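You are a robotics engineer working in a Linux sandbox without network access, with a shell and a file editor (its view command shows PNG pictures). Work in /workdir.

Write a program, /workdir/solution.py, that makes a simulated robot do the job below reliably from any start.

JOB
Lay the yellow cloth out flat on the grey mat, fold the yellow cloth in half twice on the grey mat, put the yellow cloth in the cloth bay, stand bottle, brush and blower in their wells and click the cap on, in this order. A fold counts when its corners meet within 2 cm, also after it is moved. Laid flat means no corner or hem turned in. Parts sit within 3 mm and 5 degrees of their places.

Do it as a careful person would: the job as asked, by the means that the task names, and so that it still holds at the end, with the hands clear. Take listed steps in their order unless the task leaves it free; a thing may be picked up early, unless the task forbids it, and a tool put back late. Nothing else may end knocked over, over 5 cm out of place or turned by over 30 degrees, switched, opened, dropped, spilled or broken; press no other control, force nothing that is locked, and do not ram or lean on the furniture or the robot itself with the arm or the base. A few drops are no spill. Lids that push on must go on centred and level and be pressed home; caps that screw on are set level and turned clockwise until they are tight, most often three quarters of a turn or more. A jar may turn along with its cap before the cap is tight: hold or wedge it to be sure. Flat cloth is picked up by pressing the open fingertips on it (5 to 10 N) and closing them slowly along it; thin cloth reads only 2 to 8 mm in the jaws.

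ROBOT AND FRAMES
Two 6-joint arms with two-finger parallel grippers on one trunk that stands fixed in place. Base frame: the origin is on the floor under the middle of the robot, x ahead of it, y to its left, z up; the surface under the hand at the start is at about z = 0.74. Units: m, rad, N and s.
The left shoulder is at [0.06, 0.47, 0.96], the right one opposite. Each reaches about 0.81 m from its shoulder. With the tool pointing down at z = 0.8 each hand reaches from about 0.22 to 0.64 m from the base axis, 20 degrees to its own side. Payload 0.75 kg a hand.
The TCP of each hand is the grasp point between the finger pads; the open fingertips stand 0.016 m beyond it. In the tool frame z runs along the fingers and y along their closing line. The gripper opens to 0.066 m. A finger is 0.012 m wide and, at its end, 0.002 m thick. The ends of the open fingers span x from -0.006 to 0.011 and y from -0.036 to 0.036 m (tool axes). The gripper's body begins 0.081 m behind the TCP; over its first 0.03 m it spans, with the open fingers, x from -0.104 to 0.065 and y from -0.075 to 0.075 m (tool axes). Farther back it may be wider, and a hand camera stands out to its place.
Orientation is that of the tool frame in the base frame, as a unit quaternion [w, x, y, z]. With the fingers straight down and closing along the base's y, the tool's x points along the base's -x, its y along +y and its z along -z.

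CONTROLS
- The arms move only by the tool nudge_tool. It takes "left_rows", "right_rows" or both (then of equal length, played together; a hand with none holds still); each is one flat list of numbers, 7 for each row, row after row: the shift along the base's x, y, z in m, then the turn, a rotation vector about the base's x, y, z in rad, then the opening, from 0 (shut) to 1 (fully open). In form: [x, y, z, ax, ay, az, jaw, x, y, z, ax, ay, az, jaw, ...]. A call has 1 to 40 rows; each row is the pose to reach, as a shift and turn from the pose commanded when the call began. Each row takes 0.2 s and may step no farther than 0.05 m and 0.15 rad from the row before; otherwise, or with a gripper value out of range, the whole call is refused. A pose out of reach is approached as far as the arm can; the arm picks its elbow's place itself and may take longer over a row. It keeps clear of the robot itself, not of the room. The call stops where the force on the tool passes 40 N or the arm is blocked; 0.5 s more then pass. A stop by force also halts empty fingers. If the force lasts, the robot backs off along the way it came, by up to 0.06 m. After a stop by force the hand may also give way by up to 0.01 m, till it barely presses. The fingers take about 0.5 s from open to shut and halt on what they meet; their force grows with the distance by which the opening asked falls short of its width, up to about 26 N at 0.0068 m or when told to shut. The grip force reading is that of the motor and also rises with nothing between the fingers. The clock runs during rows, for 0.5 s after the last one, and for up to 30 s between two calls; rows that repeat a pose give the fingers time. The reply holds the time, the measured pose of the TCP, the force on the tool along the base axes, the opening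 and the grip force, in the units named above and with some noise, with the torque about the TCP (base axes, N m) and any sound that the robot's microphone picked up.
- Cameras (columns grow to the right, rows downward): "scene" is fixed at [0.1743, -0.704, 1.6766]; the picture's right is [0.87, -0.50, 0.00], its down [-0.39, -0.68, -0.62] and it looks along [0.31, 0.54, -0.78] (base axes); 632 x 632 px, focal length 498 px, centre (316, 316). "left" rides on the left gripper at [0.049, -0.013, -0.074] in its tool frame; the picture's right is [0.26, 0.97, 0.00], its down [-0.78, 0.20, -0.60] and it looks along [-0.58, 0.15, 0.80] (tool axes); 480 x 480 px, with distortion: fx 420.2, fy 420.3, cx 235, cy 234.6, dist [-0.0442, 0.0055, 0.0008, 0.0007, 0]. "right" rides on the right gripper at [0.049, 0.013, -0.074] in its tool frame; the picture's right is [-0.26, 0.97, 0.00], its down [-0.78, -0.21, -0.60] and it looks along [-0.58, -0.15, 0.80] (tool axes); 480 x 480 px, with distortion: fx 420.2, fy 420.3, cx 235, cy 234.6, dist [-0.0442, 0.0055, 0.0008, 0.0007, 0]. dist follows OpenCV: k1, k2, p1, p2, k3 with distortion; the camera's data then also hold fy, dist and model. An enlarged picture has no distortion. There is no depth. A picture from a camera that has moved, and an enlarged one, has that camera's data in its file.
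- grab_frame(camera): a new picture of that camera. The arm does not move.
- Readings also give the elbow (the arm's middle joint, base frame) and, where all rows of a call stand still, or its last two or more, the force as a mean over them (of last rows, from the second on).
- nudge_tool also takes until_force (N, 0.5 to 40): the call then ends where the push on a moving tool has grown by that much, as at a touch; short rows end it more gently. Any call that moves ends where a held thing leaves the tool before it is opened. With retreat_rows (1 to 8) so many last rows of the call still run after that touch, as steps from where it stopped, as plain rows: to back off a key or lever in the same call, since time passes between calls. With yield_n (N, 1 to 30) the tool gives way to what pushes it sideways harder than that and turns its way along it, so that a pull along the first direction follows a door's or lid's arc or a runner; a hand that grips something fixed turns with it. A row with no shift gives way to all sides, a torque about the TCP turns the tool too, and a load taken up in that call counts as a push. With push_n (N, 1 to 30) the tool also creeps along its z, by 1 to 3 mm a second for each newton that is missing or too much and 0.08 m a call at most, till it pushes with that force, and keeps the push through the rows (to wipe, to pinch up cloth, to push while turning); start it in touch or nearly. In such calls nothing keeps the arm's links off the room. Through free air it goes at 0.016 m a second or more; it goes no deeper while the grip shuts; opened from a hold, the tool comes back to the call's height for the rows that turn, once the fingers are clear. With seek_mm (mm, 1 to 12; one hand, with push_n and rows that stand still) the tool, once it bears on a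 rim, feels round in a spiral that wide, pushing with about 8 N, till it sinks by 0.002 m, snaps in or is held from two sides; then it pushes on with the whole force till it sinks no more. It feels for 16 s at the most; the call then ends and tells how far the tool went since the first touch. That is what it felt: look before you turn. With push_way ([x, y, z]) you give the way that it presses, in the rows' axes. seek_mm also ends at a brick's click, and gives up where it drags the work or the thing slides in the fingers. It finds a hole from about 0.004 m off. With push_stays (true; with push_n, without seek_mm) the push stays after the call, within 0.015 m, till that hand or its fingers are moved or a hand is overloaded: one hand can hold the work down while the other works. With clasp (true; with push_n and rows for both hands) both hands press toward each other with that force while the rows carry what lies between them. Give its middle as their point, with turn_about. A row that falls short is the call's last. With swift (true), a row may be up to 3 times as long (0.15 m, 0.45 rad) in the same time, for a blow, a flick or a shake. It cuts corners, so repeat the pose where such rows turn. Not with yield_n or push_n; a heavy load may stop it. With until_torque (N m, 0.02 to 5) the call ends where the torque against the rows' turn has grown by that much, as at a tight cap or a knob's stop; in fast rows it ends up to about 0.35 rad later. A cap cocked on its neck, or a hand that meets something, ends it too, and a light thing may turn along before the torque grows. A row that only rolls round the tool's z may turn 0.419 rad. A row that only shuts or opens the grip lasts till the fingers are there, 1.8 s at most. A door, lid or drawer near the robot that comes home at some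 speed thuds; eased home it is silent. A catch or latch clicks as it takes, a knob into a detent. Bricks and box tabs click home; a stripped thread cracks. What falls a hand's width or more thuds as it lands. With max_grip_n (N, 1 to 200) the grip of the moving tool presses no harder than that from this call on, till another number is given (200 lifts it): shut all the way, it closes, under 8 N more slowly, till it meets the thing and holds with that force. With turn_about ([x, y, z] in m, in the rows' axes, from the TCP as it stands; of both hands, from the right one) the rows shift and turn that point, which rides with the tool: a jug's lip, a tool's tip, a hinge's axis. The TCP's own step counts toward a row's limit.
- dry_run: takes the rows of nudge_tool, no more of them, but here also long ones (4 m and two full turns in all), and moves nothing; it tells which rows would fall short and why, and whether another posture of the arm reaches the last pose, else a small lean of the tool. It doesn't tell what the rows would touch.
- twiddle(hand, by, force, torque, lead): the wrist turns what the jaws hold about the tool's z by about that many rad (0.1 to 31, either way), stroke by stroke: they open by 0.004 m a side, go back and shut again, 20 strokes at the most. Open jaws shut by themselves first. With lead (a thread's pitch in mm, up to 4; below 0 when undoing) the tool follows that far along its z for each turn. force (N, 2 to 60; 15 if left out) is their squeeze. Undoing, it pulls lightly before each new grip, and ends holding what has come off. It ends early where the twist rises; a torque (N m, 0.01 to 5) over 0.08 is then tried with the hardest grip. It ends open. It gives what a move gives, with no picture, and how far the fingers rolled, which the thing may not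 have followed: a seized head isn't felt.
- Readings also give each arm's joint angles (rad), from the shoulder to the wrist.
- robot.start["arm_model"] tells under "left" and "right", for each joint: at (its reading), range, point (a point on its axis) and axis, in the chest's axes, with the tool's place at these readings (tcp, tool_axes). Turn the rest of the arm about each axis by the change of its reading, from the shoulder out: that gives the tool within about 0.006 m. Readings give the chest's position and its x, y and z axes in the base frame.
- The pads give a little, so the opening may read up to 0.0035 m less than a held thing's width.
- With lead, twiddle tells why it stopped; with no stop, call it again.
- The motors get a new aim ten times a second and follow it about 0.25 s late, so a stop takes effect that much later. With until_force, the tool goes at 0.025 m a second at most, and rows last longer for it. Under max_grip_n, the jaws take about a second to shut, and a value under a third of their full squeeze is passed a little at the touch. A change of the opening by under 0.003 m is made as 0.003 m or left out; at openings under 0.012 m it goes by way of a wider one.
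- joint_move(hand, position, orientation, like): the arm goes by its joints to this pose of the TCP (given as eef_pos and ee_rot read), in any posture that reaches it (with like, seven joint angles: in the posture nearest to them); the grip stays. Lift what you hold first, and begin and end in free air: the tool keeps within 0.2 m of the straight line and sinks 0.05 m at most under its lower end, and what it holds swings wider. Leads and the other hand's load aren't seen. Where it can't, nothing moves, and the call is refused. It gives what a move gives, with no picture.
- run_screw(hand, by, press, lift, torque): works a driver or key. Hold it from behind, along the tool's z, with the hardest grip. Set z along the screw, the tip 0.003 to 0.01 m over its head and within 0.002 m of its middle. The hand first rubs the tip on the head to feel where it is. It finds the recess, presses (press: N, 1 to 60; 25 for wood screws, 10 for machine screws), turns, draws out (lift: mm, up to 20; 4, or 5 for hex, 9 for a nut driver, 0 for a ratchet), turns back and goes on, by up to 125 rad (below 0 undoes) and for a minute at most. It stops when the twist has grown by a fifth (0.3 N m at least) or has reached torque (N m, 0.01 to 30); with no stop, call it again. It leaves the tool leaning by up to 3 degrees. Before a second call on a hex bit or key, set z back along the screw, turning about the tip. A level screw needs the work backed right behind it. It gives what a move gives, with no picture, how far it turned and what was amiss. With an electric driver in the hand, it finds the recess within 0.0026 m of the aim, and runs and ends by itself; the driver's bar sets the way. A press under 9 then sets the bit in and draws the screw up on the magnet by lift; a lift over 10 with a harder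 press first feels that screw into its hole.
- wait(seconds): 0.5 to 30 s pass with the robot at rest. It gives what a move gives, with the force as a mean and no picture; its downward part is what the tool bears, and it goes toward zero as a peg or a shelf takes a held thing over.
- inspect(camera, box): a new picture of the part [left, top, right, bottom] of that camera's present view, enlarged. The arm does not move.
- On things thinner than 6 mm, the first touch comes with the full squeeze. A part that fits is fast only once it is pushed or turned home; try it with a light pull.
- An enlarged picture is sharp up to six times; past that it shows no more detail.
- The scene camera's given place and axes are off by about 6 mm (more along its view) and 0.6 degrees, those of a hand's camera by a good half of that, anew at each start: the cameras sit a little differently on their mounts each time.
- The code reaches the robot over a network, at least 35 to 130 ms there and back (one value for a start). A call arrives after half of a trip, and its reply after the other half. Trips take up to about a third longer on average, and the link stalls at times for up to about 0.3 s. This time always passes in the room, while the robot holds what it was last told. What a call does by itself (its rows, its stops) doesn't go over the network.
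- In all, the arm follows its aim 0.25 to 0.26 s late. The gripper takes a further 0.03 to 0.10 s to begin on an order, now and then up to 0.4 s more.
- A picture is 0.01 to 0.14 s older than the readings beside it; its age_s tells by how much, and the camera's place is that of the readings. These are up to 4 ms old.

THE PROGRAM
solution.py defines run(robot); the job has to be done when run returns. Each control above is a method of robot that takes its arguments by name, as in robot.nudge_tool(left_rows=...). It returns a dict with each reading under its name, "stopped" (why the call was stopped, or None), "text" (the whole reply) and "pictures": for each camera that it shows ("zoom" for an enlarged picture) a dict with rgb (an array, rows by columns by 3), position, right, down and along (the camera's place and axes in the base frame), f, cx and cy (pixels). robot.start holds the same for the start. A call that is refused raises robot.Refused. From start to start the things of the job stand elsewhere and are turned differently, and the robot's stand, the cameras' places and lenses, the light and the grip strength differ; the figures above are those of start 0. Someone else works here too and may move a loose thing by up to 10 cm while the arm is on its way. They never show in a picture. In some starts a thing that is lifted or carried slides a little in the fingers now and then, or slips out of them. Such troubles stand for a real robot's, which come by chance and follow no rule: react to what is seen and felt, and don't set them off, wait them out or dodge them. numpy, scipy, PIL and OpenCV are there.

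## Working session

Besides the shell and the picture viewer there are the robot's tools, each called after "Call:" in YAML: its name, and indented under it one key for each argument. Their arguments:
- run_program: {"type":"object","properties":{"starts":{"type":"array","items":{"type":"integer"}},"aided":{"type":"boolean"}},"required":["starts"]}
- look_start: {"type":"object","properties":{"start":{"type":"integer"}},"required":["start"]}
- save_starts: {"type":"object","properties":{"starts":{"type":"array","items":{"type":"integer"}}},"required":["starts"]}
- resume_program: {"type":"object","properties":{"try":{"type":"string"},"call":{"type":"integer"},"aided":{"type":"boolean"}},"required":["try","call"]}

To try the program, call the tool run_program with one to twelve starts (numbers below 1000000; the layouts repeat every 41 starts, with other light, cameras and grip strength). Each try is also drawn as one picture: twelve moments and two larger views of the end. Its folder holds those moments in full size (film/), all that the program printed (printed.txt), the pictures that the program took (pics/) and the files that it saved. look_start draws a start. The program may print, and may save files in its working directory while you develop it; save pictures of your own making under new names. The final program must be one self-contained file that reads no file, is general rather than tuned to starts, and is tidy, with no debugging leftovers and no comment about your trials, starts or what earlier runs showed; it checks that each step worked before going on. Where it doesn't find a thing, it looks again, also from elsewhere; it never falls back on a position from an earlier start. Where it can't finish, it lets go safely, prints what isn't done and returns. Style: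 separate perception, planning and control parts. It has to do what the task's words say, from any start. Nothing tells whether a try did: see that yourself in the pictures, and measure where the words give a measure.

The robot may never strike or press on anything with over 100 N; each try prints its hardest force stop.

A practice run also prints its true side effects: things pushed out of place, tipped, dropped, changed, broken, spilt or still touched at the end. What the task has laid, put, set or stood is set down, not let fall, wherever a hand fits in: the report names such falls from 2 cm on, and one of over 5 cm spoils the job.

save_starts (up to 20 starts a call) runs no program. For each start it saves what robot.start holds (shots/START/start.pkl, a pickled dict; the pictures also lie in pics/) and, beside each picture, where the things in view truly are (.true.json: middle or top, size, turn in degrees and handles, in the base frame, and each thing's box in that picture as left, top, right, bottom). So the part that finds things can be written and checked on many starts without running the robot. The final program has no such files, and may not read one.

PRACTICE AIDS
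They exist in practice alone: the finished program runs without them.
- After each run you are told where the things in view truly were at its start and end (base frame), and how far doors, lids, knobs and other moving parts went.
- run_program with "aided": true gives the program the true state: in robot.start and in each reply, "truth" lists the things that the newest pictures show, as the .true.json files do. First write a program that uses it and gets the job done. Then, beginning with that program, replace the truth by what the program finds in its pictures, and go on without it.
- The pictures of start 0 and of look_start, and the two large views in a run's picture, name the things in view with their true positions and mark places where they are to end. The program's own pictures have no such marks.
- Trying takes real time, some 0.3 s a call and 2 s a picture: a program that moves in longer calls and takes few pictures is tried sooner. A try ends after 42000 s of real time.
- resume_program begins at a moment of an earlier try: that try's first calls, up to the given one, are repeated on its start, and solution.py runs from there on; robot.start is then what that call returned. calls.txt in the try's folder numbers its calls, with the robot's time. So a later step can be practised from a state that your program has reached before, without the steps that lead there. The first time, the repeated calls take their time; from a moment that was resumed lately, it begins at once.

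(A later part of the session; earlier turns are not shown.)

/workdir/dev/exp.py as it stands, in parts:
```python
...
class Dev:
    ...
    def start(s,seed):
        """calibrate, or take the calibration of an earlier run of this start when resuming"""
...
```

```bash
cd /workdir; sed -n 400,470p src/c_calib.py; cat src/b_kin.py | sed -n 1,12p; sed -n 100,190p src/b_kin.py; head -12 runs/062_start108/trace.txt | cut -c1-330; cat runs/062_start108/log.txt | head
```

```text
                         shoulder - np.outer([0.06, 0.12], UP)])
    return arm.base(centres), np.r_[GRIPPER_BALLS[:, 3], [0.045] * 8, [0.05] * 8, 0.08, 0.11]


def table_colour(colours):
    """The commonest bluish colour among samples from the table's plane."""
    bluish = colours[(colours[:, 1] - colours[:, 0] > 0.15) & (colours[:, 1] > -0.05) & (colours[:, 2] < 8)]
    bluish = bluish[::max(1, len(bluish) // 1500)]
    if len(bluish) < 20:
        return None
    bluish = bluish[bluish[:, 2] > np.percentile(bluish[:, 2], 90) - 0.55]
    near = norm(bluish[:, None, :2] - bluish[None, :, :2]) < 0.05
    return np.median(bluish[near[near.sum(1).argmax()]], 0)


def find_fixtures(views, arms):
    """Rough (x, y, yaw) of the mat and the case from pictures, by matching top views; None if either is not seen."""
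    cell, corner, shape = 0.01, np.array([-0.1, -1.1]), (120, 190)
    ground = at_height(corner + cell * np.stack(np.indices(shape), -1), BOARD_TOP)
    names = ("table", "mat", "board", "case")
    votes = np.zeros(shape + (len(names),), np.float32)
    seen = np.zeros(shape, np.float32)
    for view in views:
        pixels = view.project(ground)
        clear = view.shows(ground) & (sample(robot_mask(view, arms).astype(np.float32), pixels) < 0.5)
        clear &= ground[..., 0] > PLATFORM_FRONT
        colours = sample(view.colours(1.2), pixels)
        table = table_colour(colours[clear])
        if table is None:
            continue
        for k, name in enumerate(names):
            miss = (colours - table - np.subtract(COLOURS[name], COLOURS["table"])) / [0.08, 0.08, 0.35]
            votes[..., k] += clear * np.exp(-0.5 * (miss ** 2).sum(-1))
        seen += clear
    votes /= np.maximum(seen, 1)[..., None]
    local = at_height(cell * (np.stack(np.indices((59, 59)), -1) - 29), 0.0)
    places = []
    for name, yaws in (("mat", np.arange(-45, 45, 3)), ("case", np.arange(-180, 180, 4))):
        best = (0.0, None)
        for yaw in np.radians(yaws):
            x, y = (local @ rot_z(yaw))[..., :2].transpose(2, 0, 1)

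            def inside(box, grow=0.0):
                return (x > box[0] - grow) & (x < box[1] + grow) & (y > box[2] - grow) & (y < box[3] + grow)
            pattern = np.zeros(local.shape[:2] + (len(names),), np.float32)
            if name == "mat":
                box = (-MAT_HALF, MAT_HALF) * 2
                pattern[inside(box, 0.03)], pattern[inside(box)] = (1, -1, 0, 0), (-1, 1, -1, -1)
            else:
                pattern[inside(BOARD_BOX, 0.02)], pattern[inside(BOARD_BOX)] = (0.3, 0, -1, 0), (-1, -1, 2, -1)
                pattern[inside(CASE_BOX)], pattern[inside(BLOCK_BOX)] = (-0.5, -0.5, -2, 2), (-0.5, 1, -1, -1)
            scores = cv2.matchTemplate(votes, pattern, cv2.TM_CCORR) / np.maximum(pattern, 0).sum()
            if scores.max() > best[0]:
                index = np.array(np.unravel_index(scores.argmax(), scores.shape))
                best = (scores.max(), np.r_[corner + cell * (index + 29), yaw])
        if best[0] < 0.1:
            return None
        places.append(best[1])
    return places
# ======================================================================================================
# Geometry and kinematics
# ======================================================================================================
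SHOULDER = {"left": np.array([0.06, 0.47, 0.96]), "right": np.array([0.06, -0.47, 0.96])}
SIDE = {"left": -1.0, "right": 1.0}
UPPER_ARM = np.array([0.0595, 0.0, 0.3])
FOREARM = 0.3
WRIST_TO_TCP = 0.1997
JOINT_LOW = np.array([-2.9, -1.7, 0.33, -2.9, -1.75, -2.93])
JOINT_HIGH = np.array([2.9, 1.17, 2.95, 2.9, 2.13, 2.93])



def tool_turn(facing, tilt=0.0, roll=0.0):
    """Fingers down and closing across the bearing `facing`, then tilted that way and rolled."""
    return rot_z(facing) @ rot_y(np.pi - tilt) @ rot_z(-roll)


def arm_frames(hand, q):
    """Joint axes, a point on each axis, and the tool's pose for the six joint angles q."""
    shoulder = SHOULDER[hand]
    waist = rot_z(q[0])
    upper = waist @ rot_y(q[1])
    elbow = shoulder + upper @ UPPER_ARM
    fore = upper @ rot_y(q[2])
    wrist = elbow + FOREARM * fore[:, 2]
    rolled = fore @ rot_z(q[3])
    tool = rolled @ rot_y(q[4]) @ rot_z(q[5])
    axes = np.array([UP, waist[:, 1], waist[:, 1], fore[:, 2], rolled[:, 1], tool[:, 2]])
    points = np.array([shoulder, shoulder, elbow, wrist, wrist, wrist])
    return axes, points, Pose(wrist + WRIST_TO_TCP * tool[:, 2], tool)


def forward(hand, q):
    return arm_frames(hand, q)[2]


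def inverse(hand, pose, like=None):
    """The elbow-up joint angles for a tool pose, or None: those nearest to `like`, else those with the wrist bent down."""
    wrist = pose.p - WRIST_TO_TCP * pose.r[:, 2] - SHOULDER[hand]
    upper, crank = norm(UPPER_ARM), np.arctan2(UPPER_ARM[0], UPPER_ARM[2])
    cosine = (wrist @ wrist - upper ** 2 - FOREARM ** 2) / (2 * upper * FOREARM)
    if abs(cosine) > 1:
        return None
    bend = np.arccos(cosine)
    lean = np.arctan2(np.hypot(*wrist[:2]), wrist[2]) - np.arctan2(FOREARM * np.sin(bend), upper + FOREARM * cosine)
    arm = [bearing(wrist), lean - crank, bend + crank]
    m = (rot_z(arm[0]) @ rot_y(lean + bend)).T @ pose.r
    options = [np.array(arm + [np.arctan2(s * m[1, 2], s * m[0, 2]), s * np.arccos(np.clip(m[2, 2], -1, 1)),
                               np.arctan2(s * m[2, 1], -s * m[2, 0])]) for s in (1, -1)]
    return options[0] if like is None else min(options, key=lambda q: np.abs(q - like).sum())


def within_limits(q):
    return q is not None and bool(np.all(q >= JOINT_LOW) and np.all(q <= JOINT_HIGH))


def servo_lead(hand, q):
    """How far each joint's aim must lead it: the sag under gravity, and the friction's half width."""
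    axes, points, tool = arm_frames(hand, q)
    shoulder, elbow, wrist = points[0], points[2], points[3]
    masses = [(0.79, shoulder + 0.68 * (elbow - shoulder), 1), (0.73, elbow + 0.62 * (wrist - elbow), 2),
              (0.82, wrist + 0.096 * tool.r[:, 2], 4)]
    load = np.zeros(6)
    for mass, centre, last in masses:
        levers = (centre - points)[:last + 1]
        load[:last + 1] += 9.81 * mass * (axes[:last + 1, 1] * levers[:, 0] - axes[:last + 1, 0] * levers[:, 1])
    sag = -1e-3 * np.array([0, 3.1, 1.5, 10.0, 5.0, 0]) * load
    friction = 1e-3 * (np.array([2.5, 7.0, 7.0, 4.5, 5.0, 4.5]) + np.array([0, 1.6, 0, 0, 0, 0]) * np.abs(load))
    return sag, friction


class ArmModel:
    """One arm with the errors of its readings: base shift and turn, joint zeros, camera shift and turn."""
    PRIOR = np.array([0.005] * 3 + [0.008] * 3 + [0.04, 0.015, 0.015, 0.08, 0.03, 0.05] + [0.0035] * 3 + [0.004] * 3)

    def __init__(self, hand, errors):
        self.hand = hand
        turn = rot_exp(errors[3:6])
        self.base = Pose(SHOULDER[hand] + errors[:3] - turn @ SHOULDER[hand], turn)
        self.zeros = errors[6:12]
        self.mount = Pose(CAMERA_MOUNT[hand].p + errors[12:15], CAMERA_MOUNT[hand].r @ rot_exp(errors[15:18]))

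    def tool(self, q):
        return self.base @ forward(self.hand, q + self.zeros)

    def true_tool(self, q, read):
        return self.tool(q) @ forward(self.hand, q).inv() @ read

    def joints(self, pose, like=None):
        """The joint readings at which the tool truly has this pose, or None if it is out of reach."""
        q = inverse(self.hand, self.base.inv() @ pose, like)
        return q - self.zeros if q is not None and within_limits(q - self.zeros) else None
1 2.4 {'left_rows': 13, 'right_rows': 13} ('l', [383, 33, 1001], [8, -13, 9], 0.0659) ('r', [307, -369, 1055], [9, 4, 6], 0.0659) stopped in row 5 (left hand): the force on the tool passed its limit at 40 N (the readings are from after the stop); the commanded pose is now the measured one
5 5.2 {'left_rows': 11, 'right_rows': 11} ('l', [386, 47, 1000], [13, -17, 10], 0.0659) ('r', [308, -368, 1056], [4, 4, 4], 0.0659) stopped in row 3 (left hand): the force on the tool passed its limit at 40 N (the readings are from after the stop); the commanded pose is now the measured one
9 8.2 {'left_rows': 11, 'right_rows': 11} ('l', [404, 74, 1008], [16, -19, 4], 0.0659) ('r', [320, -354, 1068], [-8, -4, -7], 0.0659) 
[1 2] STOP stopped in row 5 (left hand): the force on the tool passed its limit at 40 N (the readings are from after the stop); the commanded pose is now the measured one
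[5 5] STOP stopped in row 3 (left hand): the force on the tool passed its limit at 40 N (the readings are from after the stop); the commanded pose is now the measured one
[12 8] ERR [('job.py', 1), ('jobs.py', 64), ('p_survey.py', 24)] Failed('the mat and the case are not to be seen')
```

```bash
cd /workdir; cat src/k_plan.py
```

```text
# ======================================================================================================
# Planning: the room and paths through it
# ======================================================================================================
ARM_GAP = 0.03
LEAST_WRIST_BEND = 0.3  # nearer to straight, the wrist would have to spin
LEVEL = np.zeros(3)
AHEAD, LEFTWARD = heading(0), heading(np.pi / 2)


def finger_points(opening):
    """Points on the edges of both fingers, in the tool frame."""
    tip = np.array([[-0.001, 0, 0.0155], [0.010, 0, 0.0155], [0.010, 0.003, 0.0155], [-0.001, 0.003, 0.0155]])
    root = np.array([[-0.022, 0.005, -0.046], [0.022, 0.005, -0.046], [0.022, 0.027, -0.046], [-0.022, 0.027, -0.046]])
    edges = np.linspace(tip, root, 7)
    points = np.vstack([edges.reshape(-1, 3), (edges[:, 2] + edges[:, 3]) / 2]) + [0, opening / 2, 0]
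    return np.vstack([points, points * [1, -1, 1]])


class Room:
    """What the arms must keep clear of: the table, the platform, the case, the leaflet and the loose parts."""

    def __init__(self, calibration):
        self.calibration = calibration
        self.parts, self.bay_filled = {}, False
        self.pushed_case = None  # the case's frame, once it has been touched
        self.leaflet, self.leaflet_half = calibration.mat @ Pose([MAT_HALF - 0.075, 0, 0], np.eye(3)), 0.36

    @property
    def case(self):
        return self.pushed_case or self.calibration.case

    def on_table(self, point):
        """Whether a point is over the part of the table that the job's things can be on."""
        x, y, _ = self.calibration.case.inv()(point)
        before_leaflet = self.leaflet.inv()(point)[0] < 0 or abs(self.leaflet.inv()(point)[1]) > self.leaflet_half
        return bool(-0.225 < x < 0.32 and -0.36 < y < 0.8 and before_leaflet)

    def distance(self, points, skip=()):
        """How far points are from all but the table."""
        in_case, (x, y, z) = self.case.inv()(points), self.leaflet.inv()(points).T
        before = (z - TABLE) * np.sin(LEAFLET_LEAN) - x * np.cos(LEAFLET_LEAN)
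        gaps = [np.maximum(before, np.maximum(z - LEAFLET_TOP, np.abs(y) - self.leaflet_half))]
        if "case" not in skip:
            to_wall = BAY_HALF - np.abs(in_case[:, :2]).max(1)
            outside = np.minimum(box_distance(in_case, CASE_BOX, CASE_TOP), box_distance(in_case, BOARD_BOX, BOARD_TOP))
            gaps.append(np.where((to_wall > 0) & (not self.bay_filled), np.hypot(to_wall, np.maximum(z - CASE_TOP, 0)), outside))
        gaps += [part.distance(points) for name, part in self.parts.items() if name not in skip]
        return np.min(gaps, 0)

    def clearance(self, hand, q, opening=JAW_SPAN, skip=(), load=None):
        """The arm's least gap to the room; its fingers may touch the table. `load`: balls in the tool frame."""
        arm = self.calibration.arm[hand]
        tool = arm.tool(q)
        centres, radii = (column[FINGER_BALLS:-10] for column in robot_balls(arm, q))
        gaps = [np.minimum(self.distance(centres, skip), centres[:, 2] - TABLE) - radii,
                box_distance(centres, (-1, PLATFORM_FRONT - 0.03, -1, 1), PLATFORM_TOP) - radii,
                self.distance(tool(finger_points(opening)), skip)]
        if load is not None:
            gaps.append(self.distance(tool(load[:, :3]), skip) - load[:, 3])
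        return min(gap.min() for gap in gaps)

    def arms_apart(self, joints):
        (a, a_radii), (b, b_radii) = (robot_balls(self.calibration.arm[hand], joints[hand]) for hand in HANDS)
        return (norm(a[:, None] - b[None]) - a_radii[:, None] - b_radii[None]).min()

    def admits(self, hand, pose, opening, margin=0.01, joints=None, **options):
        """The joint readings for a pose that is well within reach and clear, also of the other arm's `joints`."""
        arm = self.calibration.arm[hand]
        q = arm.joints(pose)
        farther = pose.shifted(0.016 * unit(at_height(pose.p - SHOULDER[hand], 0)))
        if q is None or q[4] < LEAST_WRIST_BEND or arm.joints(farther) is None:
            return None
        if joints is not None and self.arms_apart({**joints, hand: q}) < ARM_GAP:
            return None
        return q if self.clearance(hand, q, opening, **options) >= margin else None


def straight_path(arm, q, poses, counts=None):
    """Joint readings that take the tool from q along straight lines through the poses, or None."""
    path, last = [q], arm.tool(q)
    for k, pose in enumerate(poses):
        count = counts[k] if counts else steps_between(last, pose)
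        for t in np.arange(1, count + 1) / count:
            q = arm.joints(last.towards(pose, t), path[-1])
            if q is None or np.abs(q - path[-1]).max() > 0.6:
                return None
            path.append(q)
        last = pose


def steps_between(a, b):
    shift, turn = a.gap(b)
    return int(max(shift / 0.015, turn / 0.06)) + 1


def joint_path(q, goal):
    return np.linspace(q, goal, int(np.abs(goal - q).max() / 0.04) + 2)


def stretch_paths(paths):
    """Resample the hands' paths to one length."""
    count = max(len(path) for path in paths.values())
    return {hand: resample(path, np.linspace(0, len(path) - 1, count)) for hand, path in paths.items()}


def resample(path, places):
    return np.column_stack([np.interp(places, np.arange(len(path)), column) for column in np.transpose(path)])


def free_paths(room, hand, q, goal, opening, load=None):
    """Paths from q to the goal's joints that keep clear of the room, the shortest first."""
    arm = room.calibration.arm[hand]
    ends = [room.clearance(hand, end, opening, load=load) for end in (q, goal)]
    low = min(arm.tool(end).p[2] for end in (q, goal))
    for height in (0.0, 0.87, 0.93, 1.0, 1.07, 1.14):
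        legs = []
        for end in (q, goal):
            pose = arm.tool(end)
            inward = unit(at_height(SHOULDER[hand] - pose.p, 0)) * max(0, height - pose.p[2])
            options = (straight_path(arm, end, [Pose(at_height(pose.p + share * inward, max(pose.p[2], height)), pose.r)])
                       for share in (0, 0.3, 0.7))
            legs.append(next((leg for leg in options if leg is not None), None))
        if legs[0] is None or legs[1] is None:
            continue
        across = joint_path(legs[0][-1], legs[1][-1])
        tight = [(legs[0], min(ends[0], 0.02) - 0.004), (across, min(*ends, 0.035) - 0.003),
                 (legs[1], min(ends[1], 0.02) - 0.004)]
        if (all(room.clearance(hand, step, opening, load=load) >= margin for leg, margin in tight for step in leg)
                and all(arm.tool(step).p[2] >= max(min(low, 0.9) - 0.01, 0.83) for step in across)):
            yield np.vstack([legs[0], across[1:], legs[1][-2::-1]])


def looking_pose(hand, target, turn, distance):
    """The tool pose with this turn whose camera has the target in the free middle of its picture."""
    mount = CAMERA_MOUNT[hand]
    sight = turn @ mount.r @ unit([-0.03 * SIDE[hand], -0.14, 1])
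    return Pose(target - distance * sight - turn @ mount.p, turn)


def plan_view(room, hand, target, distance, joints=None, swing=0.0, tilt=-0.3, roll=0.0, load=None):
    """Joint readings from which the hand's camera sees the target, as nearly as asked as the arm can; or None."""
    options = sorted(((abs(more) + 0.6 * abs(turn) + 5 * nearer, more, turn, nearer) for nearer in (0, 0.06, 0.12)
                      for more in (0, -0.15, 0.15, 0.3, 0.45, 0.6, 0.8, 1.0) for turn in (0, 0.4, -0.4, 0.9, -0.9)))
    for _, more, turn, nearer in options:
        facing = bearing(target - SHOULDER[hand]) + swing + turn
        pose = looking_pose(hand, target, tool_turn(facing, tilt + more, roll), max(distance - nearer, 0.17))
        q = room.admits(hand, pose, JAW_SPAN, 0.035, joints, load=load)
        if q is not None and pose.p[2] > TABLE + 0.06:
            return q
    return None


def resting_joints(room, hand):
    return room.calibration.arm[hand].joints(Pose([0.36, -0.42 * SIDE[hand], 1.07], tool_turn(0.0)))
```

```bash
cd /workdir; grep -l "stopped on its way" runs/0[4-6]*/log.txt | head; grep -h "STOP " runs/06[0-2]_*/log.txt | cut -c1-120 | sed 's/\[[0-9 ]*\]//' | sed 's/row [0-9]*/row/' | sort | uniq -c; for s in 88 121 83 85 111; do echo == $s; grep -n -B3 -A1 "STOP " runs/062_start$s/log.txt | cut -c1-210; done; python - <<'E'
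import pickle
s=pickle.load(open('/workdir/shots/108/start.pkl','rb')); print({k:v for k,v in s.items() if k.startswith('left') or k.startswith('right')})
E
```

```text
      2  STOP stopped in row (left hand): the force on the tool passed its limit at 40 N (the readings are from after the
      2  STOP stopped in row (left hand): the held thing left the tool; the commanded pose is now the measured one
      2  STOP stopped in row (right hand): the force on the tool passed its limit at 40 N (the readings are from afte
      1  STOP stopped in row (right hand): the force on the tool passed its limit at 41 N (the readings are from afte
      1  STOP stopped in row (right hand): the force on the tool passed its limit at 44 N (the readings are from afte
      1  STOP stopped in row (right hand): the force on the tool passed its limit at 50 N (the readings are from afte
      4  STOP stopped in row (right hand): the held thing left the tool; the commanded pose is now the measured one
== 88
38-[105 189] carried {'l': (2, 25, [641, 68, 1061], 0.0028), 'r': (1, 18, [635, -207, 1067], 0.008)} ([[686, -207, 780], [618, -214, 1071], [619, 81, 1061], [623, 87, 804]], 0.14)
39-[106 190] hang {'l': (2, 25, [641, 68, 1061], 0.0028), 'r': (1, 19, [635, -207, 1066], 0.008)} ([[651, -207, 776], [618, -214, 1072], [619, 81, 1061], [611, 92, 806]], 0.09)
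40-[108 195] carried {'l': (2, 25, [305, 68, 743], 0.0028), 'r': (1, 18, [312, -206, 743], 0.0076)} ([[601, -223, 743], [298, -210, 753], [288, 79, 759], [592, 94, 741]], 0.9)
41:[109 196] STOP stopped in row 2 (right hand): the force on the tool passed its limit at 50 N (the readings are from after the stop); the commanded pose is now the measured one
42-[110 198] released ([[602, -222, 742], [293, -218, 747], [288, 86, 757], [593, 94, 741]], 0.95)
--
119-[335 540] pinch {'r': ([354, -54, 740], (0.01), (0.0), (0.6969696969696969))}
120-[341 548] pinched {'r': (2, 51, [355, -55, 741], 0.0)} ([[412, -209, 741], [451, 54, 742], [399, -33, 754], [455, -14, 741]], 0.27)
121-[342 549] pinch {'r': ([343, -54, 740], (0.01), (0.0), (0.8169696969696969))}
122:[348 555] STOP stopped in row 3 (right hand): the force on the tool passed its limit at 40 N (the readings are from after the stop); the commanded pose is now the measured one
123-[349 557] pinched {'r': (2, 58, [347, -55, 741], 0.0)} ([[412, -209, 741], [451, 54, 742], [399, -33, 754], [455, -14, 741]], 0.27)
== 121
71-[224 364] scooped left [307, -20, 751] 0.0026 ([[592, -10, 753], [590, -11, 751], [291, -8, 748], [285, -9, 758]], 0.47)
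72-[229 368] clamped: near-seen [[10, -7, 7], [4, -4, 16]] moved [[10, 0, 4], [5, -1, 8]] near-tip [[-14, 12, -3], [-20, 14, 6]] 0.0026
73-[229 368] pinch edge ([[592, -10, 753], [590, -11, 751], [292, -7, 747], [286, -5, 756]], 0.48)
74:[236 378] STOP stopped in row 3 (right hand): the force on the tool passed its limit at 40 N (the readings are from after the stop); the commanded pose is now the measured one
75:[245 389] STOP stopped in row 3 (right hand): the force on the tool passed its limit at 41 N (the readings are from after the stop); the commanded pose is now the measured one
76-[254 402] pinched {'l': (2, 19, [307, -19, 751], 0.0026), 'r': (2, 121, [305, -126, 743], 0.0075)} ([[592, -12, 753], [590, -12, 751], [293, -6, 748], [287, -5, 756]], 0.46)
--
84-[275 439]    sheet [170, 166, 148, 156] ragged 13 blunt [1, 11, 1, 3]
85-[275 439] F2 max 17 near-far [11, -7, -1] sheet [170, 166, 148, 156] 13 excess 18 275
86-[291 458] scooped right [465, -141, 754] 0.0088 ([[575, -12, 748], [575, -11, 747], [587, -24, 747], [590, -16, 745]], 0.24)
87:[299 468] STOP stopped in row 3 (right hand): the force on the tool passed its limit at 44 N (the readings are from after the stop); the commanded pose is now the measured one
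88-[301 472] scooped right [463, -143, 757] 0.0052 ([[576, -14, 749], [576, -14, 747], [590, -31, 747], [597, -24, 743]], 0.25)
--
94-[313 492]    sheet [148, 178, 179, 149] ragged 18 blunt [12, 2, 23, 5]
95-[313 492] BAY max 31 [84, 70, 763] outline [-69, -89] [109, 83] excess 26 313
96-[314 496] pinch {'r': ([436, -515, 754], (-0.0), (0.0), 0.7)}
97:[319 502] STOP stopped in row 1 (right hand): the held thing left the tool; the commanded pose is now the measured one
98-[320 509] pinched {'r': (2, 81, [440, -516, 756], 0.0052)} ([[496, -442, 759], [497, -437, 762], [496, -459, 761], [519, -456, 763]], 0.24)
== 83
94-[283 442] FAILED st it did not lie well in the bay ['advance_cloth']
95-[286 447] outline area 0.29 ([[469, 94, 741], [463, 47, 748], [511, -215, 742], [470, 27, 745]], 0.3) [((1.0), 2, 8), ((0.29), 0, 37), ((0.24), 0, 9), ((0.34), 1, 85)]
96-[290 453] pinch {'l': ([395, 48, 740], (-0.46), (0.0), (0.6969696969696969)), 'r': ([500, -198, 740], (2.16), (0.0), (0.6969696969696969))}
97:[296 461] STOP stopped in row 2 (right hand): the held thing left the tool; the commanded pose is now the measured one
98-[297 468] pinched {'l': (1, 68, [399, 43, 744], 0.0017), 'r': (2, 23, [500, -197, 741], 0.003)} ([[481, 96, 741], [466, 49, 744], [514, -212, 750], [475, 27, 746]], 0.29)
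== 85
== 111
14-[58 98] cleared
15-[61 104] outline area 0.21 ([[412, 219, 745], [441, 126, 741], [577, 75, 741], [485, 275, 741]], 0.21) [((1.0), 0, 5), ((0.84), 1, 3), ((1.0), 2, 4), ((0.89), 2, 98), ((0.26), 3, 98)]
16-[63 109] pinch {'l': ([427, 219, 740], (0.1), (0.0), (0.45578982377388655))}
17:[69 116] STOP stopped in row 2 (left hand): the held thing left the tool; the commanded pose is now the measured one
18-[70 118] pinched {'l': (0, 25, [428, 220, 740], 0.0011)} ([[412, 219, 759], [441, 126, 741], [577, 75, 741], [485, 275, 741]], 0.2)
{'left_eef_pos': [0.3526, -0.018, 0.9581], 'left_ee_rot': [-0.005, 0.001, 1.0, 0.008], 'left_wrist_force': [-0.3, 0.1, -0.3], 'left_torque': [0.26, 0.13, -0.01], 'left_opening': 0.0659, 'left_grasp_force': 0.0, 'left_joint angles': [1.03, 1.047, 0.0, 0.187, 0.002, 1.927, 1.028], 'left_elbow': [0.209, 0.222, 1.0588], 'right_eef_pos': [0.2932, -0.382, 1.0474], 'right_ee_rot': [-0.003, -0.001, 1.0, -0.003], 'right_wrist_force': [1.0, 0.8, 0.3], 'right_torque': [-0.03, -0.02, -0.02], 'right_opening': 0.0659, 'right_grasp_force': 0.0, 'right_joint angles': [0.363, -0.356, 0.0, 1.976, -0.002, 1.531, 0.36], 'right_elbow': [0.0149, -0.4873, 1.2621]}
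```

```bash
cd /workdir; for s in 83 85 91 102 88 84 121 119 111; do echo == $s; grep -h "FLAT\|F1 far\|clamped: \|\] late\|far end moved\|\] down\|\] out \| f2 {\|F2 max\|clamped square\|BAY max" runs/062_start$s/log.txt | head -11 | sed 's/^\[\([0-9]*\) [0-9]*\]/\1/' | cut -c1-250; done
```

```text
== 83
171 FLAT after 193 0.98 sides [317, 315, 308, 313] skew 0.9 z [7, 1, 1, 5] at [462, -88] 171
193 F1 far/near [-3, -3, 3] [1, 4, 0] sheet [321, 163, 313, 146] 7 excess 10 193
213 clamped: near-seen [[6, -10, 14], [6, -4, 24]] moved [[9, -4, 13], [7, -2, 23]] near-tip [[-17, 13, 5], [-17, 19, 15]] 0.003
226 late far [[2, 1, 3], [-2, -1, 5]] near [[-35, -34, 94], [-41, -23, 98]] near-tip [[7, 2, 21], [0, 13, 25]] [0.003, 0.0023]
226 far end moved [-18, 5, 0] seen [-5, -9, 0]
230 down far [[2, 2, 3], [-2, -2, 6]] near [[6, -40, 27], [-2, -32, 33]] near-tip [[15, 8, 16], [6, 16, 22]] [0.003, 0.0023]
237 out far [[2, 2, 1], [-2, -2, 4]] near [[16, -30, 15], [14, -21, 12]] near-tip [[46, -27, -49], [43, -17, -52]] [0.0168, 0.0162]
237 f2 {'first': [-1, -6, 0], 'back': 24, 'tail': [-23, 23], 'apart': 96, 'goal': [4, 2, 0], 'share': 1}
242 F2 max 38 near-far [13, -26, 11] sheet [161, 182, 156, 153] 16 excess 29 242
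261 clamped square 0.0073 moved [[-10, 1, 0], [-9, 1, 0], [-11, 2, 1], [-5, -1, -3]]
270 BAY max 49 [77, 67, 760] outline [-76, -100] [93, 88] excess 46 270
== 85
165 FLAT after 192 0.99 sides [303, 316, 314, 301] skew -1.3 z [1, 9, 1, 7] at [474, -52] 165
187 F1 far/near [9, 10, 11] [-1, 6, 1] sheet [320, 156, 317, 153] 8 excess 11 187
206 clamped: near-seen [[5, -2, 4], [6, -4, 25]] moved [[4, 3, 3], [6, -5, 23]] near-tip [[-15, 20, -3], [-14, 18, 18]] 0.0026
219 late far [[-4, -5, 5], [4, 5, 16]] near [[-33, -31, 101], [-39, -12, 99]] near-tip [[4, -3, 25], [-3, 16, 23]] [0.0026, 0.0019]
219 far end moved [-16, 2, 0] seen [-7, -13, 0]
223 down far [[-5, -6, 3], [5, 6, 12]] near [[11, -34, 34], [-6, -19, 35]] near-tip [[18, 8, 18], [1, 22, 19]] [0.0026, 0.0019]
230 out far [[-3, -7, 3], [3, 7, 11]] near [[28, -17, 8], [18, -6, 12]] near-tip [[40, 6, -47], [31, 17, -43]] [0.0163, 0.017]
230 f2 {'first': [-2, 0, 0], 'back': 24, 'tail': [-19, 23], 'apart': 98, 'goal': [1, 1, 0], 'share': 1}
235 F2 max 35 near-far [19, -17, 3] sheet [162, 173, 146, 154] 12 excess 20 235
254 clamped square 0.0058 moved [[-5, -5, 0], [-6, -5, 1], [-5, -2, -1], [-5, -4, -7]]
263 BAY max 51 [67, 74, 761] outline [-78, -90] [90, 93] excess 41 263
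== 91
209 FLAT after 238 0.99 sides [311, 317, 315, 315] skew -0.4 z [1, 1, 4, 4] at [421, -62] 209
231 F1 far/near [2, -1, 1] [6, 6, 5] sheet [322, 159, 318, 152] 12 excess 16 231
251 clamped: near-seen [[2, -8, 5], [9, -4, 20]] moved [[4, 1, 4], [5, -1, 14]] near-tip [[-21, 11, -3], [-14, 16, 12]] 0.0025
262 late far [[-1, 0, 3], [1, 0, 4]] near [[-27, -35, 95], [-40, -17, 91]] near-tip [[11, -5, 22], [-2, 12, 18]] [0.0025, 0.0022]
262 far end moved [-20, 4, 0] seen [-6, 5, 0]
266 down far [[-1, 0, 3], [1, 0, 4]] near [[10, -23, 30], [-9, -14, 31]] near-tip [[20, 5, 15], [1, 15, 16]] [0.0025, 0.0019]
273 out far [[-1, 0, 2], [1, 0, 3]] near [[17, -18, 14], [3, 1, 8]] near-tip [[59, -27, -53], [45, -9, -59]] [0.0164, 0.0161]
273 f2 {'first': [-1, 1, 0], 'back': 0, 'tail': [-23, 19], 'apart': 105, 'goal': [5, 2, 0], 'share': 1}
278 F2 max 29 near-far [9, -10, 9] sheet [159, 178, 167, 152] 11 excess 25 278
297 clamped square 0.0043 moved [[-4, -2, 0], [-4, -3, 0], [-4, -3, -2], [-2, -4, -2]]
306 BAY max 32 [64, 82, 759] outline [-86, -81] [84, 91] excess 15 306
== 102
159 FLAT after 198 0.97 sides [308, 308, 307, 312] skew 1.4 z [5, 18, 10, 6] at [450, -96] 159
181 F1 far/near [-14, 12, 17] [-4, 6, 7] sheet [317, 163, 322, 150] 8 excess 11 181
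200 clamped: near-seen [[8, -7, 11], [1, -4, 22]] moved [[8, 2, 8], [5, -1, 12]] near-tip [[-16, 13, 2], [-23, 16, 13]] 0.0025
211 late far [[7, -7, 3], [-7, 7, 20]] near [[-47, -17, 94], [-48, -5, 100]] near-tip [[7, 1, 19], [6, 13, 25]] [0.0022, 0.0022]
211 far end moved [3, -3, 0] seen [1, -4, 0]
215 down far [[5, -8, 3], [-5, 8, 15]] near [[-4, -16, 26], [-9, -3, 29]] near-tip [[13, 8, 12], [9, 21, 15]] [0.0022, 0.0022]
222 out far [[5, -9, 1], [-5, 9, 8]] near [[-1, -7, 21], [1, 2, 14]] near-tip [[44, -27, -43], [47, -17, -50]] [0.0168, 0.0162]
222 f2 {'first': [0, 1, 0], 'back': 0, 'tail': [-24, 20], 'apart': 99, 'goal': [1, -1, 0], 'share': 1}
227 F2 max 21 near-far [0, -2, 13] sheet [155, 163, 169, 153] 9 excess 14 227
246 clamped square 0.0039 moved [[-6, 5, 0], [-6, 4, -1], [-8, 3, -5], [-3, 1, 2]]
255 BAY max 20 [62, 82, 762] outline [-89, -79] [77, 89] excess 14 255
== 88
176 FLAT after 178 0.98 sides [316, 317, 312, 315] skew 0.2 z [3, 1, 1, 9] at [486, -63] 176
197 F1 far/near [1, -1, 2] [2, 2, 3] sheet [322, 160, 311, 153] 10 excess 14 197
216 clamped: near-seen [[3, -5, 13], [4, 0, 19]] moved [[6, -2, 12], [5, 1, 15]] near-tip [[-17, 13, 6], [-16, 18, 12]] 0.0024
227 late far [[0, 0, 5], [0, 0, 7]] near [[-55, -26, 97], [-58, -14, 96]] near-tip [[5, 0, 22], [2, 13, 21]] [0.0024, 0.0022]
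227 far end moved [1, -3, 0] seen [6, -2, 0]
231 down far [[0, 1, 3], [0, -1, 5]] near [[-2, -23, 30], [-11, -13, 30]] near-tip [[15, 7, 16], [6, 17, 16]] [0.0022, 0.0022]
238 out far [[0, 1, 1], [0, -1, 3]] near [[6, -7, 15], [-1, -1, 10]] near-tip [[53, -20, -48], [46, -13, -53]] [0.0166, 0.0164]
238 f2 {'first': [-3, 5, 0], 'back': 0, 'tail': [-20, 18], 'apart': 106, 'goal': [4, 0, 0], 'share': 1}
243 F2 max 18 near-far [3, -4, 10] sheet [156, 167, 158, 155] 7 excess 14 243
261 clamped square 0.0036 moved [[-7, 5, 1], [-7, 5, 1], [-12, 4, 1], [-6, 3, 1]]
270 BAY max 34 [74, 84, 762] outline [-78, -80] [84, 103] excess 32 270
== 84
239 FLAT after 247 0.97 sides [314, 311, 308, 314] skew 0.6 z [6, 8, 15, 4] at [461, -85] 239
261 F1 far/near [-2, -4, 8] [4, 2, 14] sheet [313, 161, 322, 152] 11 excess 15 261
281 clamped: near-seen [[10, -7, 12], [5, -3, 15]] moved [[15, -1, 11], [6, 1, 0]] near-tip [[-15, 10, 3], [-20, 13, 6]] 0.0025
294 late far [[0, 3, 5], [0, -3, 13]] near [[-41, -27, 92], [-41, -23, 92]] near-tip [[7, 1, 19], [7, 5, 19]] [0.0025, 0.0019]
294 far end moved [-12, 2, 0] seen [-2, 7, 0]
296 down far [[0, 2, 4], [0, -2, 5]] near [[-4, -11, 27], [-7, -9, 27]] near-tip [[13, 11, 12], [10, 13, 12]] [0.0025, 0.0019]
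303 out far [[0, 2, 2], [0, -2, 4]] near [[6, -5, 16], [0, 8, 6]] near-tip [[54, -21, -50], [49, -8, -60]] [0.0164, 0.017]
303 f2 {'first': [1, 6, 0], 'back': 12, 'tail': [-25, 16], 'apart': 103, 'goal': [0, -1, 0], 'share': 1}
308 F2 max 17 near-far [3, 2, 8] sheet [153, 166, 174, 155] 9 excess 19 308
326 clamped square 0.0053 moved [[-9, 7, 0], [-9, 7, -1], [-10, 5, -2], [-9, 5, 0]]
335 BAY max 10 [79, 81, 756] outline [-79, -72] [82, 88] excess 5 335
== 121
188 FLAT after 231 1.0 sides [314, 317, 314, 311] skew 0.7 z [1, 7, 5, 4] at [394, -143] 188
210 F1 far/near [2, 0, 2] [-1, 3, 5] sheet [321, 156, 316, 153] 11 excess 15 210
229 clamped: near-seen [[10, -7, 7], [4, -4, 16]] moved [[10, 0, 4], [5, -1, 8]] near-tip [[-14, 12, -3], [-20, 14, 6]] 0.0026
259 late far [[-1, 0, 11], [1, 0, 13]] near [[-33, -26, 89], [-34, -19, 92]] near-tip [[15, 1, 15], [14, 8, 18]] [0.0026, 0.0021]
259 far end moved [-11, 1, 0] seen [0, 6, 0]
263 down far [[0, 0, 10], [0, 0, 12]] near [[7, -19, 24], [5, -14, 25]] near-tip [[19, 10, 10], [17, 15, 11]] [0.0026, 0.0021]
270 out far [[0, 0, 7], [0, 0, 9]] near [[13, -10, 6], [10, -1, 8]] near-tip [[54, -24, -58], [52, -15, -56]] [0.0161, 0.0169]
270 f2 {'first': [-1, 4, 0], 'back': 12, 'tail': [-25, 19], 'apart': 108, 'goal': [5, 1, 0], 'share': 1}
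275 F2 max 17 near-far [11, -7, -1] sheet [170, 166, 148, 156] 13 excess 18 275
304 clamped square 0.0049 moved [[2, -5, 0], [2, -6, -1], [1, -13, 1], [13, -14, -5]]
313 BAY max 31 [84, 70, 763] outline [-69, -89] [109, 83] excess 26 313
== 119
151 FLAT after 193 0.97 sides [311, 315, 313, 308] skew 0.4 z [5, 2, 1, 8] at [423, -147] 151
172 F1 far/near [-1, -4, 3] [-1, 7, 1] sheet [318, 160, 317, 146] 8 excess 12 172
192 clamped: near-seen [[6, -5, 16], [4, -2, 24]] moved [[5, 3, 15], [4, -1, 22]] near-tip [[-16, 14, 6], [-18, 17, 14]] 0.0029
204 late far [[0, 2, 2], [0, -2, 5]] near [[-50, -22, 96], [-56, -11, 98]] near-tip [[6, 2, 22], [-1, 12, 24]] [0.0027, 0.0023]
204 far end moved [-5, -8, 0] seen [-2, 0, 0]
208 down far [[0, 2, 1], [0, -2, 4]] near [[-5, -20, 31], [-13, -11, 35]] near-tip [[13, 7, 19], [5, 16, 23]] [0.0027, 0.0021]
215 out far [[0, 2, 1], [0, -2, 3]] near [[4, -3, 15], [5, 5, 6]] near-tip [[48, -6, -48], [48, 2, -57]] [0.0169, 0.0163]
215 f2 {'first': [0, 4, 0], 'back': 12, 'tail': [-21, 19], 'apart': 94, 'goal': [1, 0, 0], 'share': 1}
220 F2 max 16 near-far [5, 0, 8] sheet [162, 161, 157, 155] 9 excess 13 220
239 clamped square 0.0057 moved [[-4, -2, 0], [-4, -1, 0], [-6, -4, 2], [-4, -4, 0]]
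248 BAY max 15 [75, 79, 757] outline [-75, -80] [81, 84] excess 14 248
== 111
177 FLAT after 198 0.99 sides [314, 317, 311, 311] skew 0.3 z [1, 3, 10, 7] at [453, -141] 177
199 F1 far/near [3, 1, 2] [2, 9, 9] sheet [317, 162, 319, 137] 16 excess 22 199
218 clamped: near-seen [[9, -7, 8], [10, 4, 18]] moved [[11, 6, 5], [10, 8, 6]] near-tip [[-16, 5, 1], [-15, 16, 11]] 0.0024
230 late far [[-1, -1, 7], [1, 1, 9]] near [[-53, -11, 91], [-63, 4, 93]] near-tip [[12, -2, 17], [2, 13, 19]] [0.0024, 0.0024]
230 far end moved [2, -8, 0] seen [6, -9, 0]
234 down far [[-1, 0, 6], [1, 0, 8]] near [[-4, -15, 22], [-16, -5, 26]] near-tip [[18, 6, 11], [6, 17, 15]] [0.0024, 0.0024]
241 out far [[-1, 0, 1], [1, 0, 3]] near [[1, -7, 10], [-3, 5, 5]] near-tip [[50, -26, -55], [47, -15, -60]] [0.017, 0.0167]
241 f2 {'first': [1, 8, 0], 'back': 12, 'tail': [-25, 13], 'apart': 96, 'goal': [2, 1, 0], 'share': 1}
246 F2 max 13 near-far [-1, -1, 6] sheet [162, 165, 155, 154] 8 excess 12 246
265 clamped square 0.0038 moved [[-5, 1, 2], [-5, 1, 1], [-9, 1, 2], [-2, -5, 1]]
274 BAY max 21 [80, 84, 758] outline [-84, -74] [85, 97] excess 17 274
```

```bash
cd /workdir; sed -n 1,27p src/d_cloth.py; sed -n 54,225p src/d_cloth.py; cat dev/late.py dev/seq.py
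```

```text
# ======================================================================================================
# Perception: the leaflet and the cloth
# ======================================================================================================
def ground_grid(corner, shape, cell, z):
    return at_height(np.asarray(corner) + cell * np.stack(np.indices(shape), -1), z)


def top_view(view, ground, arms):
    """The colours that a picture has at these points, and where it shows them unhidden by the robot."""
    pixels = view.project(ground)
    clear = view.shows(ground, 2) & (sample(robot_mask(view, arms).astype(np.float32), pixels) < 0.01)
    return sample(view.colours(), pixels), clear


def is_yellow(colours):
    red, blue = colours[..., 0], colours[..., 1]
    return (blue < -0.36) & (red > -0.08) & (red < 0.45)


def side_offset(view, corner, way, outward):
    """How far outside of a far corner the cloth's side runs, if any of it shows between the fingers; or None."""
    along, out = np.meshgrid(np.arange(-0.03, 0.02, 0.001), np.arange(-0.03, 0.03, 0.001))
    ground = at_height(corner + along[..., None] * way + out[..., None] * outward, TABLE + 0.005)
    cloth = ndimage.binary_opening(is_yellow(sample(view.colours(), view.project(ground))) & view.shows(ground, 2))
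    return np.percentile(np.where(cloth, out, -1).max(0)[cloth.any(0)], 80) if cloth.sum() > 30 else None


class Tip:
    """A point where the cloth's outline turns sharply; `angles` are taken over 12, 30 and 70 mm of the outline."""

    def __init__(self, index, point, out, angles):
        self.index, self.point, self.out, self.angles = index, point, out, angles
        near, middle, far = np.degrees(angles)
        self.square = near < 125 and abs(middle - 90) < 22 and far > 65
        sharp = np.clip((150 - near) / 45, 0.1, 1)
        self.score = sharp * np.clip((135 - middle) / 35, 0.05, 1) * np.clip((150 - far) / 50, 0.2, 1)
        self.depth = np.interp(middle, [50, 80], [0.014, 0.018])  # how far in it is pinched, and with what opening
        self.opening = np.clip(2 * self.depth * np.tan(min(angles[1], 2.0) / 2) + 0.016, 0.028, 0.046)


class Outline:
    """The cloth's outline on a level plane: what is yellow in every picture that shows it."""
    CELL, CORNER, SHAPE = 0.002, np.array([0.17, -0.75]), (360, 720)

    def __init__(self, views, calibration, z=TABLE + 0.002, detail=None):
        """With `detail`, only the surroundings of that point are traced, on a finer grid."""
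        if detail is not None:
            self.CELL, self.CORNER, self.SHAPE = 0.0005, detail[:2] - 0.04, (160, 160)
        ground = ground_grid(self.CORNER, self.SHAPE, self.CELL, z)
        on_table = calibration.mat.inv()(ground)[..., 0] > -MAT_HALF - 0.022
        seen, cloth, vivid = np.zeros(self.SHAPE, bool), on_table, np.zeros(self.SHAPE, bool)
        for view in views:
            colours, clear = top_view(view, ground, calibration.arm)
            yellow = is_yellow(colours)
            seen, cloth, vivid = seen | clear, cloth & (yellow | ~clear), vivid | (clear & yellow & (colours[..., 1] < -0.7))
        labels, count = ndimage.label(ndimage.binary_closing(cloth & seen))
        sizes = ndimage.sum(vivid, labels, np.arange(1, count + 1))
        self.found = count > 0 and sizes.max() > 25
        if not self.found:
            return
        self.mask = ndimage.binary_fill_holes(labels == sizes.argmax() + 1)
        self.area = self.mask.sum() * self.CELL ** 2
        self.centre = ground[self.mask].mean(0)
        contours = cv2.findContours(self.mask.astype(np.uint8), cv2.RETR_EXTERNAL, cv2.CHAIN_APPROX_NONE)[0]
        cells = max(contours, key=len)[:, 0, ::-1]
        rim = ndimage.gaussian_filter1d(cells.astype(float), 0.8, axis=0, mode="wrap")
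        lengths = np.r_[0, np.cumsum(norm(np.diff(np.vstack([rim, rim[:1]]), axis=0)))]
        rim = resample(np.vstack([rim, rim[:1]]), np.interp(np.arange(0, lengths[-1], 1.0), lengths, np.arange(len(lengths))))
        self.known = ~ndimage.binary_dilation(~seen, iterations=3)[tuple(np.round(rim).astype(int).T)]
        self.points = at_height(self.CORNER + self.CELL * rim, TABLE)
        self.angles = [self.inner_angles(reach) for reach in (0.012, 0.03, 0.07)]
        self.tips = self.find_tips()

    def inner_angles(self, reach):
        steps = int(round(reach / self.CELL))
        back, on = (unit(np.roll(self.points, s, 0) - self.points) for s in (steps, -steps))
        return np.arctan2(np.cross(on, back)[:, 2], (on * back).sum(1)) % (2 * np.pi), back, on

    def tip_at(self, index):
        _, back, on = self.angles[1]
        return Tip(index, self.points[index], -unit(back[index] + on[index]), [angles[0][index] for angles in self.angles])

    def find_tips(self):
        near, middle, _ = (angles[0] for angles in self.angles)
        turn = near + 0.5 * middle
        clear = ndimage.minimum_filter1d(self.known, 7, mode="wrap")
        peaks = (turn == ndimage.minimum_filter1d(turn, 17, mode="wrap")) & (near < 2.55) & (middle < 2.6) & clear
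        return [self.tip_at(index) for index in np.flatnonzero(peaks)]

    def tip_near(self, point):
        """The best tip near a point, or else the nearest place on the outline."""
        near = [tip for tip in self.tips if norm(tip.point - at_height(point, TABLE)) < 0.04]
        return max(near, key=lambda tip: tip.score) if near else self.tip_at(norm(self.points - point).argmin())

    def tip_towards(self, way):
        return self.tip_near(self.points[(self.points @ way).argmax()])

    def gaps(self):
        """The middle of each stretch of the outline that no picture showed, the longest first."""
        labels, count = ndimage.label(~self.known)
        stretches = sorted((self.points[labels == k + 1] for k in range(count)), key=len, reverse=True)
        return [stretch.mean(0) for stretch in stretches if len(stretch) > 4]

    def offset(self, point, outward, reach=0.02):
        """How far outside of a point the outline runs, over `reach` to each side of it; None if it is not seen there."""
        offsets = (self.points[self.known] - point if self.found else np.zeros((0, 3))) @ np.column_stack([outward, np.cross(UP, outward)])
        near = (np.abs(offsets) < [0.028, reach]).all(1)
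        return np.median(offsets[near, 0]) if near.sum() > 0.5 * reach / self.CELL else None

    def corner(self, guess, a, b):
        """Where the edges that face the directions a and b meet, near a guess; None if they are not seen there."""
        offsets = [self.offset(guess - 0.03 * other, outward) for outward, other in ((a, b), (b, a))]
        return None if None in offsets else guess + offsets[0] * a + offsets[1] * b

    def bluntness(self, corner):
        """The sharpest angle near a corner; None if it is not all seen. A turned-in corner leaves two blunt ones."""
        near = norm(self.points - corner) < 0.024 if self.found else np.zeros(0, bool)
        return self.inner_angles(0.005)[0][near].min() if near.sum() > 20 and self.known[near].all() else None

    def overlap(self, earlier):
        """The share of what is seen of this outline that runs along an earlier one."""
        if not self.found:
            return 0.0
        return np.mean(norm(self.points[self.known, None] - earlier.points).min(1) < 0.008) if self.known.any() else 1.0

    def between(self, a, b):
        """The outline from tip a to tip b, counter-clockwise."""
        return np.roll(self.points, -a.index, 0)[:(b.index - a.index) % len(self.points) + 1]


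class Sheet:
    """Four straight edges fitted to an outline. Corners: near right, far right, far left, near left."""

    def __init__(self, outline):
        points = outline.points[outline.known]
        box = at_height(cv2.boxPoints(cv2.minAreaRect(points[:, :2].astype(np.float32))), TABLE)
        corners = box[np.argsort([bearing(corner - box.mean(0)) for corner in box])]
        for _ in range(3):
            starts, ways = corners, unit(np.roll(corners, -1, 0) - corners)
            offsets = np.einsum("nkj,kj->nk", points[:, None] - starts, np.cross(ways, UP))
            owner, lines = np.abs(offsets).argmin(1), []
            for k in range(4):
                side = points[owner == k] if (owner == k).sum() > 5 else np.roll(corners, -k, 0)[:2]
                vx, vy, x, y = cv2.fitLine((side[:, :2] * 1000).astype(np.float32), cv2.DIST_HUBER, 1.5, 0.01, 0.001)[:, 0]
                lines.append(np.cross([x / 1000, y / 1000, 1], [vx, vy, 0]))
            meetings = np.cross(np.roll(lines, 1, 0), lines)
            if np.abs(meetings[:, 2]).min() > 0.5:
                corners = at_height(meetings[:, :2] / meetings[:, 2:], TABLE)
        self.corners, self.centre = corners, corners.mean(0)
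        self.sides = norm(np.roll(corners, -1, 0) - corners)  # right, far, left, near
        self.across = unit(corners[2] + corners[3] - corners[0] - corners[1])
        self.ahead = np.cross(self.across, UP)
        self.ragged = np.abs(offsets).min(1).max()  # the outline's largest departure from the edges
        self.blunt = np.array([norm(points - corner).min() for corner in corners])  # what each corner lacks

    def excess(self, deep, wide):
        """How far the outline is from that of evenly folded cloth of this size."""
        return max(np.abs(self.sides - [deep, wide, deep, wide]).max(), 1.4 * self.ragged)


class Square:
    """What the whole cloth would cover, laid along as much of the outline as it can be; it may be a little skew.

    Corners: near right, far right, far left, near left. The rim has 16 places from each corner on."""

    def __init__(self, outline, trusted=np.zeros(3)):
        """The edge that faces the direction `trusted` is preferred."""
        points, middles = outline.points[outline.known] - outline.centre, np.arange(-0.08, 0.08, 0.001)

        def two_edges(angle):
            along = points @ heading(angle) - middles[:, None]
            beyond = np.abs(along) - CLOTH_SIDE / 2 + 0.002
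            scores = (np.exp(-(beyond / 0.005) ** 2) * (1 + 0.3 * np.sign(along) * (heading(angle) @ trusted))
                      - np.clip(beyond / 0.008 - 1, 0, 1)).sum(1)
            return scores.max(), angle, middles[scores.argmax()]
        yaw = max(np.radians(np.arange(-45, 45, 1.5)), key=lambda angle: two_edges(angle)[0] + two_edges(angle + np.pi / 2)[0])
        scores, angles, offsets = np.transpose([max(two_edges(yaw + quarter + more) for more in np.radians(np.arange(-5, 5.1, 0.25)))
                                                for quarter in (0, np.pi / 2)])
        self.support = scores.sum() * outline.CELL / (4 * CLOTH_SIDE)  # the share of its rim that the outline follows
        signs = np.array([[-1, -1], [1, -1], [1, 1], [-1, 1]])
        self.corners = outline.centre + at_height((offsets + CLOTH_SIDE / 2 * signs) @ np.linalg.inv([heading(a)[:2] for a in angles]).T, 0)
        self.corners[:, 2] = TABLE
        self.pose = Pose(self.corners.mean(0), rot_z(angles.mean() - np.pi / 4))
        self.skew = angles[1] - angles[0] - np.pi / 2  # above zero, the near right and far left corners are too far apart
        self.rim = np.linspace(self.corners, np.roll(self.corners, -1, 0), 16, endpoint=False).transpose(1, 0, 2).reshape(-1, 3)
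        self.lack = norm(self.rim[:, None] - outline.points).min(1)  # how far each place on the rim is from the cloth

    def faults(self, allowed):
        """The corners, and the worst place of each edge between them, where cloth is lacking."""
        edges = [first + 3 + self.lack[first + 3:first + 14].argmax() for first in (0, 16, 32, 48)]
        return ([place for place in (0, 16, 32, 48) if self.lack[place] > allowed + 0.001]
                + [place for place in edges if self.lack[place] > allowed and 3 < place % 16 < 13])

    def outward(self, place):
        corner = 16 * (place // 16)
        return unit((self.rim[place] if place == corner else self.rim[corner + 8]) - self.pose.p)
import sys,re; sys.path.insert(0,'/workdir/dev')
from devrun import *
def extreme(V,point,way,ac,z=.005):
    a,b=np.meshgrid(np.arange(-.03,.02,.001),np.arange(-.03,.03,.001))
    g=at_height(point+a[...,None]*way+b[...,None]*ac,TABLE+z); col=sample(V.colours(),V.project(g)); y=(col[...,1]<-.36)&(col[...,0]>-.08)&(col[...,0]<.45)&V.shows(g,2)
    y=ndimage.binary_opening(y)
    if y.sum()<30: return None
    edge=np.array([b[y[:,k],k].max() for k in range(y.shape[1]) if y[:,k].any()])
    return np.percentile(edge,80)
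R=[]
for p in sorted(glob.glob('/workdir/runs/05[2-9]_start*')):
    run=p.split('/')[-1]; log=open(p+'/log.txt').read()
    if 'F2 max' not in log or not os.path.exists(p+'/dev.pkl'): continue
    D=load_dev(run); cal=D['cal']
    for m in re.finditer(r"\[(\d+) \d+\] late far",log):
        n=int(m[1]); tail=log[m.start():]
        f2=re.search(r"f2 (\{.*\})",tail); F2=re.search(r"F2 max (\d+) near-far (\[.*?\])",tail)
        if not f2 or not F2: continue
        v=eval(f2[1]); 
        ev=[e for e in D['events'] if e['kind']=='fold' and e['stage']==1 and e['n']<n][-1]
        o=Outline.__new__(Outline); o.points,o.known,o.found=ev['points'],ev['known'],True
        sh=Sheet(o); way,ac=sh.ahead,sh.across; M=np.column_stack([way,ac])
        goal=o.corner(sh.corners[2],way,ac); goal=sh.corners[2] if goal is None else goal
        g=goal-(v['back']/1000+.008)*way; out=[]
        for e in [[e for e in D['L'] if e['v'].camera=='left' and e['n']<n][-1],[e for e in D['L'] if e['v'].camera=='left' and e['n']>n][0]]:
            K=D['mine'](e['truth']['yellow cloth']['own_corners']); far=K[ev['far']].mean(0)
            x=extreme(e['v'],g,way,ac); out+=[x*1000,((g-far)@ac+x)*1000]
        fin=eval(F2[2]); R.append(out+[fin[1],v['first'][1],v['tail'][1]])
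        print(run.replace('start',''),'guess-far',r3((g-far)@M),'late shift %.0f err %.0f down shift %.0f err %.0f'%tuple(out),'F2',F2[1],F2[2],'first',v['first'],'tail',v['tail'])
R=np.array([r for r in R if r[4]>-10]); print(R.mean(0).round(1),R.std(0).round(1))
for w in (0,.5,1):
  for k in (0,2): x=R[:,4]+R[:,k]+w*R[:,5]; print(w,k,x.mean().round(1),x.std().round(1),x.round())
"""python seq.py out RUN from to cols size"""
import sys; sys.path.insert(0,'/workdir/dev')
from devrun import *
T=[]
for a in sys.argv[4:]:
    run,lo,hi=a.split(':')[:3]; cams=(a.split(':')+['lrs'])[3]; D=load_dev(run.replace('_','_start'))
    T+=[(e['v'].rgb,f"{run} {e['clock']:.0f} {e['v'].camera}") for e in D['L'] if float(lo)<=e['clock']<=float(hi) and e['v'].camera[0] in cams]
montage([t[0] for t in T],sys.argv[1],int(sys.argv[2]),int(sys.argv[3]),[t[1] for t in T]); print(len(T))
```

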